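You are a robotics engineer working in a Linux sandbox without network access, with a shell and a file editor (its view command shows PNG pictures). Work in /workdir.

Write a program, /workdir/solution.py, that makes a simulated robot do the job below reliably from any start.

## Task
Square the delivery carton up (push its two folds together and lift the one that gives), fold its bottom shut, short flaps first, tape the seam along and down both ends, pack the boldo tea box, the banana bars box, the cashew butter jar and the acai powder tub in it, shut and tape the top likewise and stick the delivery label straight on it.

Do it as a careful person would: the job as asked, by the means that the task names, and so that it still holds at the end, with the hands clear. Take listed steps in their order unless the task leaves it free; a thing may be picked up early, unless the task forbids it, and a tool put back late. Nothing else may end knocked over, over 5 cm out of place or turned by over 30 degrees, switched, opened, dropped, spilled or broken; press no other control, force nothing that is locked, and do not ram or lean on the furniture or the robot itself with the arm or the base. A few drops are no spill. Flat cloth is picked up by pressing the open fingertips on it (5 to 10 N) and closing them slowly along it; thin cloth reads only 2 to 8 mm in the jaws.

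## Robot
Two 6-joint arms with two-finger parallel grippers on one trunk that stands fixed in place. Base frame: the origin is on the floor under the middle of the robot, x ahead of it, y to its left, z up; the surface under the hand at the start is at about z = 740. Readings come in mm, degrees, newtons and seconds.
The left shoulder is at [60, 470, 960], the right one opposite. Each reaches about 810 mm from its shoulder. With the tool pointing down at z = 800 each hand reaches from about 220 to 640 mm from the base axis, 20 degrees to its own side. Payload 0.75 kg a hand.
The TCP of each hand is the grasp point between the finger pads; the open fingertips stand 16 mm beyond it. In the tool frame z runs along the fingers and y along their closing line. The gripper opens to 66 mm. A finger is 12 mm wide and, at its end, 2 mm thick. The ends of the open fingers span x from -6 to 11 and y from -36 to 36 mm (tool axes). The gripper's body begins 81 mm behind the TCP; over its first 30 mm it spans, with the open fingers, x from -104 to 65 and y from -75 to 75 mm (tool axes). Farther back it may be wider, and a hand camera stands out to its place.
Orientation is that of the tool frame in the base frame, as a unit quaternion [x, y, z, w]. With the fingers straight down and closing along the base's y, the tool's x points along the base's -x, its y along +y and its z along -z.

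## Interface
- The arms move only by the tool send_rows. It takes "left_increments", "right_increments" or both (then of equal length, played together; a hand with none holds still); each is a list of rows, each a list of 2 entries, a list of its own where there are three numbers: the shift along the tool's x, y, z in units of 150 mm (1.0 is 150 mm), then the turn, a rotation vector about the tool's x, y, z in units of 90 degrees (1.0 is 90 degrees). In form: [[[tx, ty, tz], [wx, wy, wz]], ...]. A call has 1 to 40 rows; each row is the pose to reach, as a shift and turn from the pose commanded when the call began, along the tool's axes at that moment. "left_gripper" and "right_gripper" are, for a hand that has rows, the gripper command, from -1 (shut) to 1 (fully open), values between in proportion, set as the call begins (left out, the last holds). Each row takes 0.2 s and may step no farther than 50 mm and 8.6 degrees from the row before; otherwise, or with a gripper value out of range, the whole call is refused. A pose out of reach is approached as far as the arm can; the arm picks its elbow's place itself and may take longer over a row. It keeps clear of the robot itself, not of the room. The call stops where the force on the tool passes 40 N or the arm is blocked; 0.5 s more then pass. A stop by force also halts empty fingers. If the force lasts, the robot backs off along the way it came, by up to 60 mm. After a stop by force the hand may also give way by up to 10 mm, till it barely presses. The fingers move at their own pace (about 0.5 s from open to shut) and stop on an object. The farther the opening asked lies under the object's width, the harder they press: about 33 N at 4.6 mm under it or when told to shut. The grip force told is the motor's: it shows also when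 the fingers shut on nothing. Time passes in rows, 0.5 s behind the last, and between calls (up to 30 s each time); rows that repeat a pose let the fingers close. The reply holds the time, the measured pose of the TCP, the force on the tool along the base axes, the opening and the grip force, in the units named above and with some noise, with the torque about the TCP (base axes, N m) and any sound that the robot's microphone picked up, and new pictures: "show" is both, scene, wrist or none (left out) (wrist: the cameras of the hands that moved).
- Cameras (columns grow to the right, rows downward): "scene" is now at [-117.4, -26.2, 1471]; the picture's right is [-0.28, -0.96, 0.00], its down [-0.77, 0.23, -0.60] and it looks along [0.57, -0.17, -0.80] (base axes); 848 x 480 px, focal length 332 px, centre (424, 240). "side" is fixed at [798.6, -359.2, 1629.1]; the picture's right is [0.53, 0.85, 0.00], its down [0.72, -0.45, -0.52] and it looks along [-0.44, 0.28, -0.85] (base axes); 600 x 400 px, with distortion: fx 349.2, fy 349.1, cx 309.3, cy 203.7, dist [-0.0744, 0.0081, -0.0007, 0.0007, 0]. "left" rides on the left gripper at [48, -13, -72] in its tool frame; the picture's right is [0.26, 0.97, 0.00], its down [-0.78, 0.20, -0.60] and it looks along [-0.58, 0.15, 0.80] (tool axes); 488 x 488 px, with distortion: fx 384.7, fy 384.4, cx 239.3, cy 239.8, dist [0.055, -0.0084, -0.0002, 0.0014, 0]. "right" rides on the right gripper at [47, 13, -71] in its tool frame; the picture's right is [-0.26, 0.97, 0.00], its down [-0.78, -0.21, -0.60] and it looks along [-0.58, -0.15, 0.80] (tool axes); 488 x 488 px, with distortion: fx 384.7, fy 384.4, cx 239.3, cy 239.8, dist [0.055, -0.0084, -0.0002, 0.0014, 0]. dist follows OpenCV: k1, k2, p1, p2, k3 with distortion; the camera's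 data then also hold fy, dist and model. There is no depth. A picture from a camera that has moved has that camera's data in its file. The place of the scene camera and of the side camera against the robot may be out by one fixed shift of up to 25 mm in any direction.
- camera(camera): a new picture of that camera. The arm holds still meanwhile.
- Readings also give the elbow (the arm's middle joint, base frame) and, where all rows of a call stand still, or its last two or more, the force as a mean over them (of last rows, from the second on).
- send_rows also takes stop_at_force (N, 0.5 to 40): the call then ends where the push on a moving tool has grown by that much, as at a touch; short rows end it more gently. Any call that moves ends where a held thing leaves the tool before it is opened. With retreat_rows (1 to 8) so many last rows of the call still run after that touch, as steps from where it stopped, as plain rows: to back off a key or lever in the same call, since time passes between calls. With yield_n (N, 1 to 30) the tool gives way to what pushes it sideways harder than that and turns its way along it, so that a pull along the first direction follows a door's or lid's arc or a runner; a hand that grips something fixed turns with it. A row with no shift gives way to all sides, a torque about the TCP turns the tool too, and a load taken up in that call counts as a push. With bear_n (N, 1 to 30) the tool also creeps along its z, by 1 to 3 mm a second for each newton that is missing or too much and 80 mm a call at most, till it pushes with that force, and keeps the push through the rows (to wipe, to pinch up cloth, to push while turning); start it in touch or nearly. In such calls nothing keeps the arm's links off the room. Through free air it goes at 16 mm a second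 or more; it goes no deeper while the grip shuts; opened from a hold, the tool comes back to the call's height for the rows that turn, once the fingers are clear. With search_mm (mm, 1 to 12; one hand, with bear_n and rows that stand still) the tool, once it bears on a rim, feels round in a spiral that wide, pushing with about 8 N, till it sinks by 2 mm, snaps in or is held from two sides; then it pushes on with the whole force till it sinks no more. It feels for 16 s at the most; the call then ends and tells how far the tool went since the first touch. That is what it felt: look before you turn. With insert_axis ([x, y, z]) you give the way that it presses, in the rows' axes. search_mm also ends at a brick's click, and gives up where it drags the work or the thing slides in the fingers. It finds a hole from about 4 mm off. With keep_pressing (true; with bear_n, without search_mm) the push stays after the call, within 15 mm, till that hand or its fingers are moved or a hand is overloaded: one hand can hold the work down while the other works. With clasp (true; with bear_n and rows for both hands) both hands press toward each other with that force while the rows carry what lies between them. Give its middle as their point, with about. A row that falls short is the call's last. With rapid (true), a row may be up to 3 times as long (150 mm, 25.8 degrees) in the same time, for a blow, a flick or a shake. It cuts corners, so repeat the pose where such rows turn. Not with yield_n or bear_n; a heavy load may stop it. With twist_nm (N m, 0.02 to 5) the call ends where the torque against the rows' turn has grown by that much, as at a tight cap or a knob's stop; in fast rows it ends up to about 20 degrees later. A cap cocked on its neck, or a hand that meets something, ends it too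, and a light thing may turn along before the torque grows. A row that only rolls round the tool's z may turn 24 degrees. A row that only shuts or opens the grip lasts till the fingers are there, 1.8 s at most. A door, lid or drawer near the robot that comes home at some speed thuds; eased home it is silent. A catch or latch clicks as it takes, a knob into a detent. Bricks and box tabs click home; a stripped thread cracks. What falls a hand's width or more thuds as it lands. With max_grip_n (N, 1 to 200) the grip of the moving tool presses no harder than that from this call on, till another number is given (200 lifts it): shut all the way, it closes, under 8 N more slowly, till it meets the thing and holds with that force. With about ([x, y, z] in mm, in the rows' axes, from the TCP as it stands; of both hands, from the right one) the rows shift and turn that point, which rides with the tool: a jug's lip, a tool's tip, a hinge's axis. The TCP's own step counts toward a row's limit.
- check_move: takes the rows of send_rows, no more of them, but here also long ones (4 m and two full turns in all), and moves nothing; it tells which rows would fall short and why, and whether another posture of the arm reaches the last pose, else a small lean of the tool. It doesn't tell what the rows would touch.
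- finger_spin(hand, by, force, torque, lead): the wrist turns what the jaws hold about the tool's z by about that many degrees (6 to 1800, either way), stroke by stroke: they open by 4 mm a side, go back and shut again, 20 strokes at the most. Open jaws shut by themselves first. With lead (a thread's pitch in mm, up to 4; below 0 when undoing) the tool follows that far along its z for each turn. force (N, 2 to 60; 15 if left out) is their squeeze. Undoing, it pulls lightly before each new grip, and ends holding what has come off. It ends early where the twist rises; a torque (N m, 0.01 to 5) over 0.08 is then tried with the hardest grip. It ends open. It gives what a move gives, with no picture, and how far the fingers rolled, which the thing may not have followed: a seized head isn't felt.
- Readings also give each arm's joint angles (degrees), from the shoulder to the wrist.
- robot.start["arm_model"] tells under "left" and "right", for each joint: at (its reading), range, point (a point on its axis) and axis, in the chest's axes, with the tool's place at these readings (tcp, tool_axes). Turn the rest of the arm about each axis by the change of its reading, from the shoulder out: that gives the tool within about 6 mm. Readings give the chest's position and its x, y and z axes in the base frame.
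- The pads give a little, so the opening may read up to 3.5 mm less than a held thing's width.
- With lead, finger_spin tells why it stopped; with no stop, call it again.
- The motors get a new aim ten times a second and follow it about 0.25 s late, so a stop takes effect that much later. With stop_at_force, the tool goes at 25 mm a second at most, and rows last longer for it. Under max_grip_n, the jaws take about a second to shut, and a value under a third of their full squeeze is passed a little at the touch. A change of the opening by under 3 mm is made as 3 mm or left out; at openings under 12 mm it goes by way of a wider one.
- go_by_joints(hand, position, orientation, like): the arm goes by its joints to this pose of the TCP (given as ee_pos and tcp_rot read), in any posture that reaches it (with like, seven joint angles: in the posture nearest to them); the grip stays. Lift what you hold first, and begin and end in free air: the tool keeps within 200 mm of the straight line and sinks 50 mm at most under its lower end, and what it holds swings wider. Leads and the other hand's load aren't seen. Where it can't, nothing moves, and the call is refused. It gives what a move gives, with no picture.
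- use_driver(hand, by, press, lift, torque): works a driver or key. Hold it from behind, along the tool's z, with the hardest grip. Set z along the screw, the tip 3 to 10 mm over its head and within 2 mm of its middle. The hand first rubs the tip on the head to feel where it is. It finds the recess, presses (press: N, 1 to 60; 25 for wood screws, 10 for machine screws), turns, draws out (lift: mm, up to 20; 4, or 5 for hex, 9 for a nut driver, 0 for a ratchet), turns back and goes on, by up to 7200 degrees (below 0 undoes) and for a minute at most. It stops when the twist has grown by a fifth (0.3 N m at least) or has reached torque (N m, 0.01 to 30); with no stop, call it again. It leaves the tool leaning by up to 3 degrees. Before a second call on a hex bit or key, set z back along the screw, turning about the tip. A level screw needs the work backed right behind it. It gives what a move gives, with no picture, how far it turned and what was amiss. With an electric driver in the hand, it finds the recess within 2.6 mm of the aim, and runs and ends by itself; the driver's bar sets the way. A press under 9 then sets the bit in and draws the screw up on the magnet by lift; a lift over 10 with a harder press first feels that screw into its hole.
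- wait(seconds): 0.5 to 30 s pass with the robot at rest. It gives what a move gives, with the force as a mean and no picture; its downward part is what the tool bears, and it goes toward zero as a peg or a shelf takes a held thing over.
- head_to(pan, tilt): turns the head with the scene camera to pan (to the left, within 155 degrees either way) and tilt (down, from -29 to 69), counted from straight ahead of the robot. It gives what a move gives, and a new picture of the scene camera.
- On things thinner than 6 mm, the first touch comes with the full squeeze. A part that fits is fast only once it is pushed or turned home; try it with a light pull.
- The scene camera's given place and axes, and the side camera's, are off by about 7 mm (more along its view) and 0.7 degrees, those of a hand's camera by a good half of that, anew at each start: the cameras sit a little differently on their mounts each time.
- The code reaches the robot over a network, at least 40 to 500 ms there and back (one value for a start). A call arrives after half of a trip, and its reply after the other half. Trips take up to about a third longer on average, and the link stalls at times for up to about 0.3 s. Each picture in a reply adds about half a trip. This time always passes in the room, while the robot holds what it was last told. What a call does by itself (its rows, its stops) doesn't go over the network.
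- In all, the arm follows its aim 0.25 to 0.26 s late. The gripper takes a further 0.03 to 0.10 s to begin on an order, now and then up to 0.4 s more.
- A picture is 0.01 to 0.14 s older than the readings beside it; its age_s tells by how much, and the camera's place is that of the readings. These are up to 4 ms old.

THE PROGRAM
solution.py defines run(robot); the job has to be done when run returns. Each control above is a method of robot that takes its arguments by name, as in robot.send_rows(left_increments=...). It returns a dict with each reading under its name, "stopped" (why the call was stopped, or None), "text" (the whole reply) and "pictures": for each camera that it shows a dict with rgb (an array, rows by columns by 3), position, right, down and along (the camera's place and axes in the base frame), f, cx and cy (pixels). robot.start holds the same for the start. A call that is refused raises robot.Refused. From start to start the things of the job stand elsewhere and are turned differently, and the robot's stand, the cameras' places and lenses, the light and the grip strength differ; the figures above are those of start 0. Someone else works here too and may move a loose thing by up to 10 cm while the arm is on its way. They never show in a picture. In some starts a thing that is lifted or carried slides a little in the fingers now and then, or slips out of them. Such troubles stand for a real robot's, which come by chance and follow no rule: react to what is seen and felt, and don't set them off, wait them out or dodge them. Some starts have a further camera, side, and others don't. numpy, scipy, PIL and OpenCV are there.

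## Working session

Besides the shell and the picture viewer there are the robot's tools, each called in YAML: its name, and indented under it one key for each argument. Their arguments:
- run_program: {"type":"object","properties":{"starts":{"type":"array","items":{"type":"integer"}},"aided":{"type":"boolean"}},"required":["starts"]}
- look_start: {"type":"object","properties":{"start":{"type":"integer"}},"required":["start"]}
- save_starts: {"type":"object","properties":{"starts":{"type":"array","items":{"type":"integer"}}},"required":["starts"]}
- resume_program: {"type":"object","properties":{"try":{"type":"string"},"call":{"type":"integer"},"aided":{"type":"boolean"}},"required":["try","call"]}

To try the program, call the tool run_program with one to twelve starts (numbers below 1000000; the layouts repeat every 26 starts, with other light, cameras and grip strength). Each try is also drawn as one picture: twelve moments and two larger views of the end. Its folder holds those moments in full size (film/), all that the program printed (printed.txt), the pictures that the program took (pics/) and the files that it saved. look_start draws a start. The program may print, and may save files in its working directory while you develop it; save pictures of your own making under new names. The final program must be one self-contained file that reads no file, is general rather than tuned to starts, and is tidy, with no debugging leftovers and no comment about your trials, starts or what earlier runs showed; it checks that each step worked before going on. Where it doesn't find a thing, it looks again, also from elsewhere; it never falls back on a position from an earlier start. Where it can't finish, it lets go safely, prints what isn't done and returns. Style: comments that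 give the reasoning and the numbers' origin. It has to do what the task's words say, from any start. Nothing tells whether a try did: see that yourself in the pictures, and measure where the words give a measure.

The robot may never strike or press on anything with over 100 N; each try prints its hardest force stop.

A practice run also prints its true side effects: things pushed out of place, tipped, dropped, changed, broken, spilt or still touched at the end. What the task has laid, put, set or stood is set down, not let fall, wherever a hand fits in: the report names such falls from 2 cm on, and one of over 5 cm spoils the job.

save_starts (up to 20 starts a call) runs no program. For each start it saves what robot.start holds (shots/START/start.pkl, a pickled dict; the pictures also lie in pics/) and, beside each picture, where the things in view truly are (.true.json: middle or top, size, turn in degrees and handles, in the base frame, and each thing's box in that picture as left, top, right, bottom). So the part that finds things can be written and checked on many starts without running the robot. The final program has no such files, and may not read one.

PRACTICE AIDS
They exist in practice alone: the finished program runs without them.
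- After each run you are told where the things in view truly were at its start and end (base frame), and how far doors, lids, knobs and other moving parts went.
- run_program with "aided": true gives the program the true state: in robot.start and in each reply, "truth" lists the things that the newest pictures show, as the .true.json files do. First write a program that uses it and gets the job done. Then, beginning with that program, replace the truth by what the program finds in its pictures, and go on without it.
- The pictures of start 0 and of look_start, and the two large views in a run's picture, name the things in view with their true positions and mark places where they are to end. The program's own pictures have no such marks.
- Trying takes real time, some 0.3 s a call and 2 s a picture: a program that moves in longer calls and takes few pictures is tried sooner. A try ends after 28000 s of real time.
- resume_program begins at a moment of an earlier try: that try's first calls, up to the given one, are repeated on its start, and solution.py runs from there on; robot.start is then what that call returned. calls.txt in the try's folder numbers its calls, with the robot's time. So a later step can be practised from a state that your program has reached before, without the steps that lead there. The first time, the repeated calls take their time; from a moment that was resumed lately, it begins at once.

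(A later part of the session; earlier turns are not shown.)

```bash
cd /workdir; cat /tmp/pickable.txt | cut -c1-220 | head -60; wc -l src/*.py
```

```text
0 PICK ................. aca [611,-2,740,93] ('r', 0) aca [505,-2,740,93] ('r', 0) . aca [558,-130,740,93] ('r', 0)
1 PICK . ban [555,-53,740,114] ('l', 28) ..........
2 PICK ...................
3 PICK ................
4 PICK .... cas [530,31,740,-114] ('r', 0) .........
5 PICK ....................
6 PICK ..... ban [502,-89,740,172] ('r', 6) ...........
7 PICK ................
8 PICK ...................
9 PICK ....................
10 PICK ...... ban [550,108,740,-116] ('l', 19) ... ban [603,-20,740,-116] ('r', 0) .........
11 PICK ..................
12 PICK .......................
13 PICK ..... ban [536,-52,740,-113] ('r', 0) ban [514,-105,740,-113] ('r', 0) ............
14 PICK .........................
15 PICK ... ban [522,-17,740,129] None .................
16 PICK ........................
17 PICK .... ban [520,-34,740,-22] ('r', 10) ...........
18 PICK .. ban [568,-25,740,170] ('r', 8) ..............
19 PICK .... ban [582,30,740,62] ('r', 2) ...........
20 PICK .............
21 PICK .................... aca [579,-74,740,-39] ('r', 0)
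22 PICK bol [436,-7,740,-135] ('l', 15) . ban [583,-99,740,24] ('r', 0) ban [561,-152,740,24] ('r', 1) ........
23 PICK ...................
24 PICK .. ban [546,68,740,70] ('l', 15) ban [524,121,740,70] ('l', 15) . ban [524,15,740,70] ('l', 13)
25 PICK ........ ban [549,18,740,30] ('l', 20) ...........
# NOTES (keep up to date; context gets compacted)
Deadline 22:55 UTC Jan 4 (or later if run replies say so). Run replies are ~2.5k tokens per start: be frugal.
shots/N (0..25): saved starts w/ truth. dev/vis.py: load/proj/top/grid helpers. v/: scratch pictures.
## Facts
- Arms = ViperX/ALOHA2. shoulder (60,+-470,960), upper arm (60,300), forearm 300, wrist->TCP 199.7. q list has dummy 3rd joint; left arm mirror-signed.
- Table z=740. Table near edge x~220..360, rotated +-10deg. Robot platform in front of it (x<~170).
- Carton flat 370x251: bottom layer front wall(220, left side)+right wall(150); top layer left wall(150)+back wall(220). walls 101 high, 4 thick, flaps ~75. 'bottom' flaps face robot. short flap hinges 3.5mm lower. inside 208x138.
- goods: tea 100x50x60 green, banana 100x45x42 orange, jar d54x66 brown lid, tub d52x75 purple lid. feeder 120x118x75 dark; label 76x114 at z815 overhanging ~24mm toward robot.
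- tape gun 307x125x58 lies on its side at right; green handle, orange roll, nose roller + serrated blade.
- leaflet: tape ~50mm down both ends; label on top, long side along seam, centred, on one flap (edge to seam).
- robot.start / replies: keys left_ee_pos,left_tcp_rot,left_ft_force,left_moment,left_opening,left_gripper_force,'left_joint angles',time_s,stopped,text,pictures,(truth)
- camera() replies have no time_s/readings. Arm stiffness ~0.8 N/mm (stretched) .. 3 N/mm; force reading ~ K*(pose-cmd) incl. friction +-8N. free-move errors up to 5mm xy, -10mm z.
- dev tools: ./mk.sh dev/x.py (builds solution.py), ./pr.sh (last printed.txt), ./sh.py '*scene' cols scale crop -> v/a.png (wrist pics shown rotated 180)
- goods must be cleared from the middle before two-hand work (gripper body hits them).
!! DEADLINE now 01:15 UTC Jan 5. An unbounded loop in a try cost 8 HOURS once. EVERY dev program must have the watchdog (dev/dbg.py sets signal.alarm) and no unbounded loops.
   240 src/10_geom.py
   204 src/20_rig.py
   281 src/25_room.py
   169 src/30_sight.py
   137 src/35_fit.py
    94 src/40_things.py
   395 src/45_ways.py
   227 src/50_bench.py
   667 src/60_job.py
  2414 total
```

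```bash
cd /workdir; cat src/50_bench.py
```

```text
# -------------------------------------------------------- seeing and handling
SURE = 0.3    # a match from which on a thing counts as seen
STRAY = 110.0  # how far someone may have moved a thing


def mark_step(thing):
    """A spacing that gives some hundred marks on a thing's edges."""
    return max(max(part.half) for part in thing.parts) / 10 + 2


class Bench(Room):
    """The robot at the table, with its cameras."""

    def __init__(self, robot):
        super().__init__(robot)
        self.errors = None
        self.whites = {}
        self.table = Thing("table", table_shape, (-20, 20), (6,))

    def shoot(self, camera):
        picture = self.call("camera", camera=camera)["pictures"][camera]
        return View(camera, picture, *({hand: read(hand) for hand in HANDS} for read in (self.read_joints, self.opening)))

    def develop(self, view):
        view.correct(self.errors)
        view.white = self.whites.get(view.name, view.white)
        for hand in HANDS:
            view.cover(arm_spheres(hand, view.joints[hand] + self.arms[hand].zero, view.openings[hand]))
        return view

    def look(self, *cameras):
        return [self.develop(self.shoot(camera)) for camera in cameras]

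    def calibrate(self):
        """Look at the table from many postures, and learn from that where the joints and cameras truly are."""
        # Till the things are found, the arms keep above the goods and short of the table's far half.
        unknown = Thing("unknown", lambda: [block((700, 0, 40), (1800, 3000, 80)), block((790, -150, 150), (400, 1000, 280))])
        unknown.state = vec(0, 0, TABLE, 0)
        self.things = [unknown]
        for hand in HANDS:
            self.arms[hand].q = self.joints(hand)
        for hand in HANDS:
            self.take_charge(hand)
        self.park(*HANDS)
        self.call("head_to", pan=-10, tilt=48)
        views = []
        for hand in HANDS:
            for q in TOUR[hand]:
                self.travel(Stand(hand, vec(*q)))
                views.append(self.shoot(hand))
            self.park(hand)
        views.insert(0, self.shoot("scene"))
        self.errors, _ = calibrate(views)
        for hand, arm in self.arms.items():
            arm.q, arm.zero = arm.q - arm.zero + self.errors[hand][:6], self.errors[hand][:6]
        self.things = []
        ahead = cells_round((520, -130), (150, 550), 10) @ np.eye(2, 3) + TABLE * Z
        tones = [look_up(view.tones, view.project(ahead))[view.shows(ahead)] for view in map(self.develop, views)]
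        for camera in DOUBT:  # the brighter half of what lies ahead is bare table
            seen = np.vstack([some for some, view in zip(tones, views) if view.name == camera])
            self.whites[camera] = np.median(seen[seen[:, 0] >= np.median(seen[:, 0])], 0)
        return list(map(self.develop, views))

    def take_charge(self, hand):
        """Rows count from the pose last commanded; a small joint move makes that a known one."""
        self.swing(hand, self.joints(hand) - vec(0, 2, 1, 0, 0, 0))

    def screens(self, thing):
        """The parts that may hide a thing."""
        carried = [placed(self.load(hand), self.pose(hand)) for hand in self.held if self.held[hand][0] is not thing]
        return sum(carried, self.obstacles((thing, "table")))

    def refit(self, thing, views, starts=None, rise=0):
        """Correct a thing's state, from the best of some guesses, if it does show there. Rise: its height's doubt."""
        others, step = self.screens(thing), mark_step(thing)
        doubt = np.r_[6, 6, rise, 4 * (np.ptp(thing.yaws) > 1), thing.loose]
        found = []
        for start in starts or [thing.state]:
            state = fit(thing.at, start, doubt, views, others, step)
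            edges, colour = match(views, thing.at(state), others, step)[0], paint(views[0], thing.at(state))[0]
            if edges >= SURE and colour >= 0.2:
                found.append((edges + 0.5 * colour + 0.04 * (start is thing.state), state))
        if found:
            thing.state = max(found, key=lambda one: one[0])[1]
        return bool(found)

    def search(self, thing, view, cells=None, yaws=None, more=()):
        """Seek a thing in a view at some places, else all over the table, within a range of yaws; more views help to fit it."""
        parts = thing.at(thing.state * np.r_[0, 0, 1, 0, np.ones(len(thing.loose))])
        if cells is None:
            cells = cells_round(self.table.parts[0].middle[:2], (480, 720), 8)
            free = gaps_to(np.c_[cells, np.full(len(cells), self.top + 30)], self.screens(thing)) > 5
            cells = cells[free & (self.inside_table(cells) > -20)]
            core = min((part for part in parts if part.colour not in (None, "white")),
                       key=lambda part: (not part.round, norm(part.middle[:2])))
            spots = cells[np.argsort(-paint(view, [core], (cells - core.middle[:2]) @ np.eye(2, 3)))[:1500]]
            cells = cells[cdist(cells, spots).min(1) <= norm(core.middle[:2]) + 1]
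        reach = max(norm(part.middle[:2]) + max(part.half) for part in parts)
        yaws = np.arange(*(yaws or thing.yaws), atan2(14, reach))
        guesses = [sweep(thing.at, np.r_[thing.state[:4], angles], view, self.screens(thing), 2 * mark_step(thing), cells, yaws)
                   for angles in (thing.state[4:], *thing.guesses)]
        return self.refit(thing, [view, *more], [thing.state, *guesses[0], *(some[0] for some in guesses[1:] if some)])

    def scan(self, thing, views, index, values):
        """Set one of a thing's measures to that of some values at which it matches best."""
        others, step = self.screens(thing), mark_step(thing)
        thing.state = max((np.r_[thing.state[:index], value, thing.state[index + 1:]] for value in values),
                          key=lambda state: match(views, thing.at(state), others, step)[0])

    def find_table(self, view):
        table = self.table
        for guess in sweep(table.at, vec(0, 0, TABLE, 0, 700), view, self.screens(table), 100,
                           cells_round((1000, -180), (160, 250), 10), np.arange(*table.yaws, 1.0)):
            table.state = guess
            self.scan(table, [view], 4, range(600, 860, 3))
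            if self.refit(table, [view]):
                return
        raise Trouble("the table's edges do not show")

    def inside_table(self, points):
        """How far inside the table's edges points lie."""
        top, = self.table.parts
        return (top.half[:2] - np.abs((points[..., :2] - top.middle[:2]) @ top.axes[:2, :2])).min(-1)

    def follow(self, thing, within=24, hands=()):
        """See where a thing has got to, with the head's camera and those of some hands; tells how far off it was."""
        view, *more = self.look("scene", *hands)
        before = thing.state
        yaws = before[3] + np.clip(thing.yaws - np.mean(thing.yaws), -min(30, within / 2), min(30, within / 2))
        if not self.search(thing, view, cells_round(before[:2], within, 4 + within / 60), tuple(yaws), more):
            raise Trouble(f"the {thing.name} is not where it should be")
        return norm(thing.state[:2] - before[:2]) + abs(thing.state[3] - before[3])

    def confirm(self, thing, hands=()):
        """Make sure that no one has moved a thing since it was last seen."""
        if self.follow(thing, STRAY, hands) > 12:
            raise Trouble(f"the {thing.name} has been moved")

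    def watch(self, hand, eyes, target):
        """A picture of a place by a hand's camera, from one of some points."""
        picture = self.robot.start["pictures"][hand]
        p, R = vec(*self.robot.start[hand + "_ee_pos"]), Rotation.from_quat(self.robot.start[hand + "_tcp_rot"]).as_matrix()
        mount = inverse(compose(inverse((p, R)), (vec(*picture["position"]), tool(picture["along"], R[:, 1]))))
        poses = [compose((eye, tool(target - eye, Y + 0.01 * X) @ rot_z(roll)), mount)
                 for eye in eyes for roll in range(0, 360, 30)]
        self.travel(self.choose(hand, (dict(over=leg(pose)) for pose in poses), least=ROOMY, enough=ROOMY))
        return self.look(hand)[0]

    def find(self, *things):
        """Seek things with the arms out of the way; where the head's camera fails, the hands' look from above."""
        self.park(*(hand for hand in HANDS if not self.arms[hand].push.any()))
        view, = self.look("scene")
        lost = [thing for thing in things if not self.refit(thing, [view]) or thing.loose]
        self.things = [thing for thing in self.things if thing not in lost]
        for hand, y in ((None, 0), ("left", 250), ("left", 0), ("right", -250), ("right", -550)):
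            if hand and lost and not self.arms[hand].push.any():
                eyes = [vec(x, (y + SHOULDER[hand][1]) / 2, 1200) for x in (380, 300)]
                view = self.watch(hand, eyes, vec(480, y, self.top))
                self.park(hand)
            for thing in list(lost):
                if self.search(thing, view):
                    lost.remove(thing)
                    self.things.append(thing)
        self.things += lost
        if lost:
            raise Trouble("not to be found: " + ", ".join(thing.name for thing in lost))

    def reach(self, *ways):
        """Travel to where ways begin, and look once more from there before the hands close in."""
        thing, hands = ways[0].thing, [way.hand for way in ways]
        self.travel(*ways)
        self.settle(*hands)
        self.confirm(thing, hands)
        self.do("over", *ways)
        self.settle(*hands)

    def take(self, way, width, force, kg):
        """Grip a way's thing and lift it."""
        hand, thing = way.hand, way.thing
        self.reach(way)
        self.do("down", way)
        self.grip(rows=6, force=force, **{hand: 0})
        if abs(self.opening(hand) - width) > 7:
            raise Trouble(f"the fingers missed the {thing.name}")
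        self.things.remove(thing)
        self.held[hand] = thing, inverse(way.legs["down"].poses[-1])
        self.arms[hand].load = kg
        self.do("up", way)

    def let_go(self, hand, opening):
        thing, grip = self.held.pop(hand)
        p, R = compose(self.pose(hand), grip)
        thing.state = vec(*p[:2], thing.state[2], atan2(R[1, 0], R[0, 0]))
        self.things.append(thing)
        self.arms[hand].load = 0.0
        self.grip(**{hand: opening})

    def set_down(self, way):
        self.travel(Stand(way.hand, way.start))
        self.settle(way.hand)
        self.do("down", way)
        self.let_go(way.hand, way.opening)
        self.do("up", way)

    def put_back(self, hand, opening):
        thing, grip = self.held[hand]
        poses = [compose((thing.state[:3] + Z, rot_z(thing.state[3] + yaw)), inverse(grip)) for yaw in ASKEW]
        self.set_down(self.choose(hand, (put_legs(pose, 75) for pose in poses), None, opening, ("table",), least=0))

    def withdraw(self):
        """After a trouble: let go of the carton, draw the hands back, and note what has dropped out of them."""
        for hand in HANDS:
            arm = self.arms[hand]
            if arm.load and self.opening(hand) < 9:
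                self.let_go(hand, 30)
            elif hand not in self.held and self.opening(hand) < 9:
                self.grip(**{hand: 20})
            (p, R), gap = arm.aim, self.gauge(hand)
            if gap(arm.q) < ROOMY:
                back = 0 if hand in self.held else -R[:, 2]
                for way in ([40 * back + 10 * Z, 80 * back + 30 * Z], [30 * back + 10 * Z, 80 * Z], [80 * Z], [30 * Z]):
                    if possible(self.move, {hand: [(p + by, R) for by in way]}, 20):
                        break
            if norm(self.miss(hand)) > ASTRAY / 2:
                self.take_charge(hand)
```

```bash
cd /workdir; sed -n 1,340p src/60_job.py
```

```text
# ------------------------------------------------------------------- the job
# Where the carton stands (y, and the seam's yaw), from the arms' lengths: for
# folding and taping both hands reach it there, for packing the right one reaches
# down into it. It stands as near as x = 430, or as the table's edge allows.
FOLDING, PACKING, TURNED = (-135, -27), (-280, -27), (-220, 35)
NEAREST = 430.0
GOES = 7              # how often a step is begun before the job is given up
SQUEEZE = 28.0        # N that push the flat carton's folds together, the joints' friction included
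FIRMER = 0, 1.3, 2.6  # N more on a wall for each new go, where the tape does not take


class Job(Bench):
    def __init__(self, robot):
        super().__init__(robot)
        self.carton = Thing("carton", lying_carton, (-145, -35), (0,))
        self.gun = Thing("tape gun", gun_shape)
        self.feeder = Thing("label feeder", feeder_shape)
        self.label, self.hanging_label = Thing("label", label_shape), Thing("label in hand", hanging_label_shape)
        self.leaflet = Thing("leaflet", leaflet_shape, (-45, 45))
        self.berths = {Good("boldo tea box", (100, 50, 60), "green", 12): Berth(20, 20, 13, 8, 16, -46, 16),
                       Good("banana bars box", (100, 45, 42), "yellow", 20): Berth(16, 20, 9, 12, 12, 36, 16),
                       Good("cashew butter jar", (54, 54, 66), "brown", 24, 25): Berth(17, 0, 22, 0, 0, -4, -37),
                       Good("acai powder tub", (52, 52, 75), "purple", 20, 24.4): Berth(22, 0, 22, 0, 0, -4, 37)}
        self.loose_goods = list(self.berths)
        self.troubles = []     # what has gone wrong in the step in hand
        self.labelled = False
        self.unbroken = False  # whether the strip in hand was heard to run from wall to wall
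        self.sprung = ()  # the angles that the standing carton's upper flaps take when they are let go

    # -- getting ready
    def survey(self):
        """Calibrate, and find everything."""
        views = self.calibrate()
        self.find_table(views[0])
        things = [self.carton, self.leaflet, self.gun, self.feeder, *self.loose_goods]
        for thing in things:
            thing.state = vec(0, 0, TABLE + GUN_HALF * (thing is self.gun), 0, *[FLAT] * len(thing.loose))
            if self.search(thing, views[0]):
                self.things.append(thing)
        self.find(*things)
        self.refit(self.carton, views, rise=8)
        self.refit(self.carton, views, rise=8)
        self.top = self.carton.state[2]
        for thing in things[1:]:
            thing.state[2] += self.top - TABLE
            self.refit(thing, views, rise=2)

    def station(self, y, yaw, z=None):
        """A state for the standing carton, with a corner at most 10 mm over the table's edge."""
        corners = np.array([rot_z(yaw) @ vec(-END, side * SIDE, 0) for side in (-1, 1)])
        x = next((x for x in np.arange(NEAREST, 520, 5) if self.inside_table(corners + (x, y, 0)).min() > -10), 520)
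        return vec(x, y, self.carton.state[2] if z is None else z, yaw)

    # -- moving goods about
    def shift(self, good, hand, spots, suits):
        """Set a good down at the first of some spots that is free and suits; tells whether there is one."""
        others = self.obstacles((good, "table"))
        spots = np.c_[spots, np.full(len(spots), good.state[2])]
        spots = spots[(self.inside_table(spots) > 45) & (gaps_to(spots + 8 * Z, others) > good.size[1] / 2 + 28)]

        def put_ways(grasp):
            held_at = atan2(grasp[1][1, 2], grasp[1][0, 2])
            for spot, yaw in itertools.product(spots, (0, -25, 25)):
                state = np.r_[spot, bearing(hand, spot) + yaw - held_at]
                spheres = filling(good.at(state))
                if self.inside_table(spheres).min() > 27 and gap_between(spheres, others) > 25 and suits(state):
                    yield put_legs(compose((spot, rot_z(state[3])), grasp), good.depth + 25)

        for picks in shift_picks(good, hand):
            try:
                pick = self.choose(hand, picks, good, good.opening, (good,))
                ways = itertools.islice(put_ways(pick.legs["down"].poses[0]), 60)
                put = self.choose(hand, ways, None, good.opening, (good,), least=8)
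            except Trouble:
                continue
            self.take(pick, good.size[1], good.squeeze, 0.1)
            self.set_down(put)
            self.find(good)
            return True
        return False

    def bring(self, good, hand, to, can_take):
        """One hand sets a good down where the other can take it."""
        spots = cells_round((420, 0), (200, 160), 20)
        return self.shift(good, hand, spots[np.argsort(np.linalg.norm(spots - SHOULDER[to][:2], axis=1))],
                          lambda state: good.allows(state, can_take))

    def make_room(self, *swept, but=None):
        """Set the goods aside that stand within some spheres."""
        spheres = np.vstack(swept)
        spheres = spheres[spheres[:, 2] - spheres[:, 3] < self.top + 110]

        def aside(good, hand):
            side = np.sign(SHOULDER[hand][1])
            spots = cells_round((420, 280 if hand == "left" else -800), (200, 260), 20)
            spots = spots[gaps_to(np.c_[spots, np.full(len(spots), self.top + 30)], self.gun.parts) > 110]
            return self.shift(good, hand, spots[np.argsort(np.linalg.norm(spots - (420, 480 * side), axis=1))],
                              lambda state: gap_between(spheres, good.at(state)) > 30
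                              and (hand == "left" or good.allows(state, lambda: self.packing_pick(good, 10))))

        def across(good, hand):
            return self.bring(good, hand, "left", lambda: self.choose(
                "left", pick_ways(good, "left", 45, 24), good, WIDE, (good,), least=8))
        for _ in range(8):
            goods = [good for good in self.loose_goods
                     if good is not but and len(spheres) and gap_between(spheres, good.parts) < 14]
            if not goods:
                return
            self.park(*HANDS)
            goods.sort(key=lambda good: -good.state[1])
            if not any(move(good, hand) for move, hand in ((aside, "left"), (aside, "right"), (across, "right")) for good in goods):
                break
        raise Trouble("the goods leave no room to work")

    def plan(self, hand, ways, thing=None, opening=None, skip=(), **limits):
        """Choose a way, if need be one from which goods have to be set aside first."""
        ways = list(ways)
        try:
            return self.choose(hand, ways, thing, opening, skip, **limits)
        except Trouble:
            return self.choose(hand, ways, thing, opening, (*skip, *self.loose_goods), **limits)

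    # -- squaring up
    def opened(self):
        """The angle of the lying carton's walls, where it is plainly more than flat."""
        return self.carton.state[4] if self.carton.state[4] > 6 else 0

    def squaring_ways(self, least=3):
        """Both hands' ways to open the carton where it lies, and the room that this and standing it up take."""
        carton, skip = self.carton, (self.carton, "table", *HANDS)
        if abs(carton.state[3] + 90) > 19:
            raise Trouble("the carton lies askew")
        force = SQUEEZE + 3 * min(2, len(self.troubles))
        left = self.plan("left", flat_left_ways(force), carton, 0, skip, least=least)
        # Pushing across its own plane the arm is so soft that its command would run too far ahead of it.
        if abs(giving("left", left.start, SQUEEZE * carton.pose[1][:, 0])[0]) > 5.6 - least / 10:
            raise Trouble("the carton lies askew")
        right = self.plan("right", flat_right_ways(force, self.opened()), carton, 50, skip, least=least)
        _, _, swept = self.tip_up_way(np.r_[carton.state[:4], 90], least)
        return left, right, np.vstack([self.swept(left), self.swept(right), swept])

    def drag(self):
        """Pull the flat carton toward a place where both hands reach its folds; a short step, as its turning is hard to foresee."""
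        carton, start = self.carton, self.carton.state
        fixed = self.obstacles((carton, "table", *self.loose_goods))
        room = min(10, gap_between(filling(carton.parts), fixed) - 3)
        spots = [vec(x, y, 0) for x in range(45, 230, 15) for y in (0, 70, -70)]
        for y, yaw, ahead in options((-160, -135, -190, -110, -215, -85), (-90, -83, -97, -76, -104), (0, -20, 20, -35)):
            x = max(NEAREST + 10, NEAREST + 105 - self.inside_table(vec(NEAREST, y - 40))) + ahead
            goal = vec(x, y, start[2], yaw, start[4])
            there = gap_between(filling(carton.at(goal)), fixed) > 10 and carton.allows(goal, lambda: self.squaring_ways(9))
            if not there:
                continue
            step = start + (goal - start) / max(1, norm(goal[:2] - start[:2]) / 80, abs(yaw - start[3]) / 22)

            def misfit(state):
                return norm((state - step) * (1, 1, 0, 2.5, 0))
            for spot in sorted(spots, key=lambda spot: misfit(pulled(start, step, spot)[-1]) + abs(spot[1]) / 5):
                states = pulled(start, step, spot)
                swept = np.vstack([filling(carton.at(state)) for state in states[1:]])
                on_table = min(self.inside_table(state[:3] + rot_z(state[3]) @ spot) for state in states) > 25
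                way = (on_table and misfit(states[-1]) < 0.8 * misfit(start) and gap_between(swept, fixed) > room
                       and possible(self.plan, "right", pull_ways(states, spot), None, 0, (carton, "table")))
                if way:
                    self.make_room(swept, self.swept(way), there[2])
                    self.travel(way)
                    self.confirm(carton)
                    self.do("press slide away", way)
                    carton.state = states[-1]
                    self.park("right")
                    return self.follow(carton, 80)
        raise Trouble("there is no place to square the carton up")

    def fingertip(self, hand):
        """Where the end of a hand's lower finger is."""
        p, R = self.pose(hand)
        return p + TIP * R[:, 2] - (self.opening(hand) / 2 + 1) * np.sign(R[2, 1]) * R[:, 1]

    def span(self):
        return norm(self.fingertip("left") - self.fingertip("right"))

    def meet_fold(self, way, above):
        """Feel for the table, and bring a fingertip to the fold so far above it; gives the table's height.

        A tip 3 mm off the crease loses much of the push's lever. The soft joints miss alike each
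        time, so a second go makes up for the first one's miss.
        """
        self.do("touch", way)
        table = self.fingertip(way.hand)[2]
        way.offset = (table - self.top + 1) * Z
        for _ in range(4):
            self.do("level meet", way)
            low = table + above - self.fingertip(way.hand)[2]
            if abs(low) < 1.3:
                break
            way.offset = way.offset + 0.8 * low * Z
        return table

    def break_open(self, left, right):
        """Push the folds together and begin to lift the right one; at 24 degrees they are 8 mm nearer."""
        self.do("squeeze", left, right)
        before = self.span()
        self.do("start", left, right)
        nearer, pushed = before - self.span(), self.now["right_ft_force"] @ self.carton.pose[1][:, 0]
        if nearer < 3 and pushed > 6:
            self.do("sink meet", left, right)
        if not (3 < nearer < 18 and pushed > 6):
            raise Trouble("the flat carton does not open")

    def see_corner(self):
        """Tells whether the lying carton's walls stand about square."""
        self.follow(self.carton, 40)
        return abs(self.carton.state[4] - 90) < 14

    def square(self):
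        """Open the flat carton; then take its walls past square so that they stay."""
        carton = self.carton
        if carton.loose[0] and self.see_corner():
            return
        for _ in range(9):
            if not possible(self.squaring_ways):
                self.drag()
        left, right, swept = self.squaring_ways()
        self.make_room(swept)
        self.reach(left, right)
        table = self.top
        if self.opened():
            self.do("touch meet", left)
            self.do("level meet", right)
        else:
            self.meet_fold(left, 1.6)
            table = self.meet_fold(right, 8.2)
        carton.loose, carton.guesses = (6,), [(corner,) for corner in np.arange(FLAT, 120, 11)]
        if self.opened() < 20:
            self.break_open(left, right)
        self.do("rise stand", left, right)
        self.do("hold", right)
        self.do("away", left)
        self.park("left")
        if not self.see_corner():
            raise Trouble("the carton has slipped from under the fingers")
        right.offset = (table - self.top - 1.5) * Z
        self.do("past far", right)
        self.call("wait", seconds=10)  # the creases set in about that time
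        self.do("back ease away", right)
        if not self.see_corner():
            raise Trouble("the carton does not stay square")

    def tip_up_way(self, state, least=0):
        goal = self.station(*FOLDING, self.top + FLAP + HIGH)
        path = tip_up_path(state, goal)
        way = self.plan("right", tip_up_ways(path, state[4]), None, 40, (self.carton, "left"), least=least)
        return goal, way, np.vstack([self.swept(way), *(filling(placed(carton_parts((0,) * 4, 0, 90), pose)) for pose in path)])

    def stand_up(self):
        """Stand the carton bottom up where it is to be folded."""
        carton = self.carton
        if carton.shape is lying_carton:
            goal, way, swept = self.tip_up_way(carton.state)
            self.make_room(swept)
            self.travel(way)
            self.confirm(carton)
            self.pinch(way)
            self.do("lift", way)
            self.check_pinch("right")
            carton.shape, carton.yaws, carton.loose, carton.guesses = standing_carton, (-100, 80), (5, 5, 5, 5, 0), ()
            carton.state, self.sprung = np.r_[goal, np.zeros(5)], (0,) * 4
            self.do("carry down", way)
            self.grip(right=40)
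            self.do("away", way)
        self.follow(carton, 32)

    def check_pinch(self, hand):
        if not 1 < self.opening(hand) < 9:
            raise Trouble("the fingers do not hold the flap")

    def pinch(self, way):
        self.do("pinch", way)
        self.grip(rows=4, **{way.hand: 0})
        self.check_pinch(way.hand)

    def clasp(self, ways, swept):
        """Take the carton between both hands along their ways, slowly at either end; 8 N hold it."""
        self.make_room(swept, *map(self.swept, ways))
        self.travel(*ways)
        self.confirm(self.carton)
        self.settle(*HANDS)
        self.do("meet", *ways)
        pairs = list(zip(*(way.poses("turn") for way in ways)))
        for k, (left, right) in enumerate(pairs):
            push = 14 * unit(right[0] - left[0])
            self.move(dict(left=[left], right=[right]), 25 if 1 < k < len(pairs) - 1 else 7, push=dict(left=push, right=-push))
        self.do("away", *ways)

    def steer(self, y, yaw, within=18):
        """Slide the standing carton to a station, unless it is within so many mm of it and a third as many degrees."""
        carton, goal = self.carton, self.station(y, yaw)
        # The full carton would bend an upright flap that is held far from its crease; folded flaps leave room for less.
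        side, depth, opening = (LEFT, 20, 20) if self.sprung[RIGHT] else (RIGHT, 40 if self.loose_goods else 64, 36)
        for _ in range(3):
            off = goal - carton.state[:4]
            if norm(off[:2]) < within and abs(off[3]) < within / 3:
                return
            states = np.linspace(carton.state, np.r_[goal, carton.state[4:]], 5)
            path = [(state[:3], rot_z(state[3])) for state in states]
            swept = np.vstack([filling(carton.at(state)) for state in states])
            pinches = steer_ways(path, side, carton.state[4 + LEFT] * (side == LEFT), depth)
            way = self.sprung[side] < 90 and possible(self.plan, "right", pinches, None, opening, (carton,))
            if way:
                self.make_room(swept, self.swept(way))
                self.travel(way)
                self.confirm(carton)
                self.pinch(way)
                self.do("slide", way)
                self.grip(right=opening)
                self.do("away", way)
            else:
                path = [(0, shifted(pose, -Z * HIGH / 2)) for pose in path]
                self.clasp([self.plan(hand, clasp_ways(path, hand), None, WIDE, (carton, *HANDS)) for hand in HANDS], swept)
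            carton.state = states[-1]
            self.park(*HANDS)
            self.follow(carton, 60)

    # -- shutting an end
    def see_flaps(self, *expected):
        self.carton.state[4:8] = expected
        self.follow(self.carton, 20)

    def fold_short_flaps(self):
        """Fold both short flaps, and the left long one far enough to keep them down; gives the right hand's way that holds them."""
        carton = self.carton
        near = self.plan("left", fold_near_ways(), carton, 36, (NEAR, "right"))
        far = self.plan("right", fold_far_ways(), carton, 44, (FAR, NEAR, "left"), least=-3)
        self.make_room(self.swept(near), self.swept(far))
        self.reach(near, far)
        self.do("near", near, far)
        self.settle(*HANDS)
        self.do("tip lean flat", near, far)
        self.sprung = 54, 0, 52, 0
        self.do("away", far)
```

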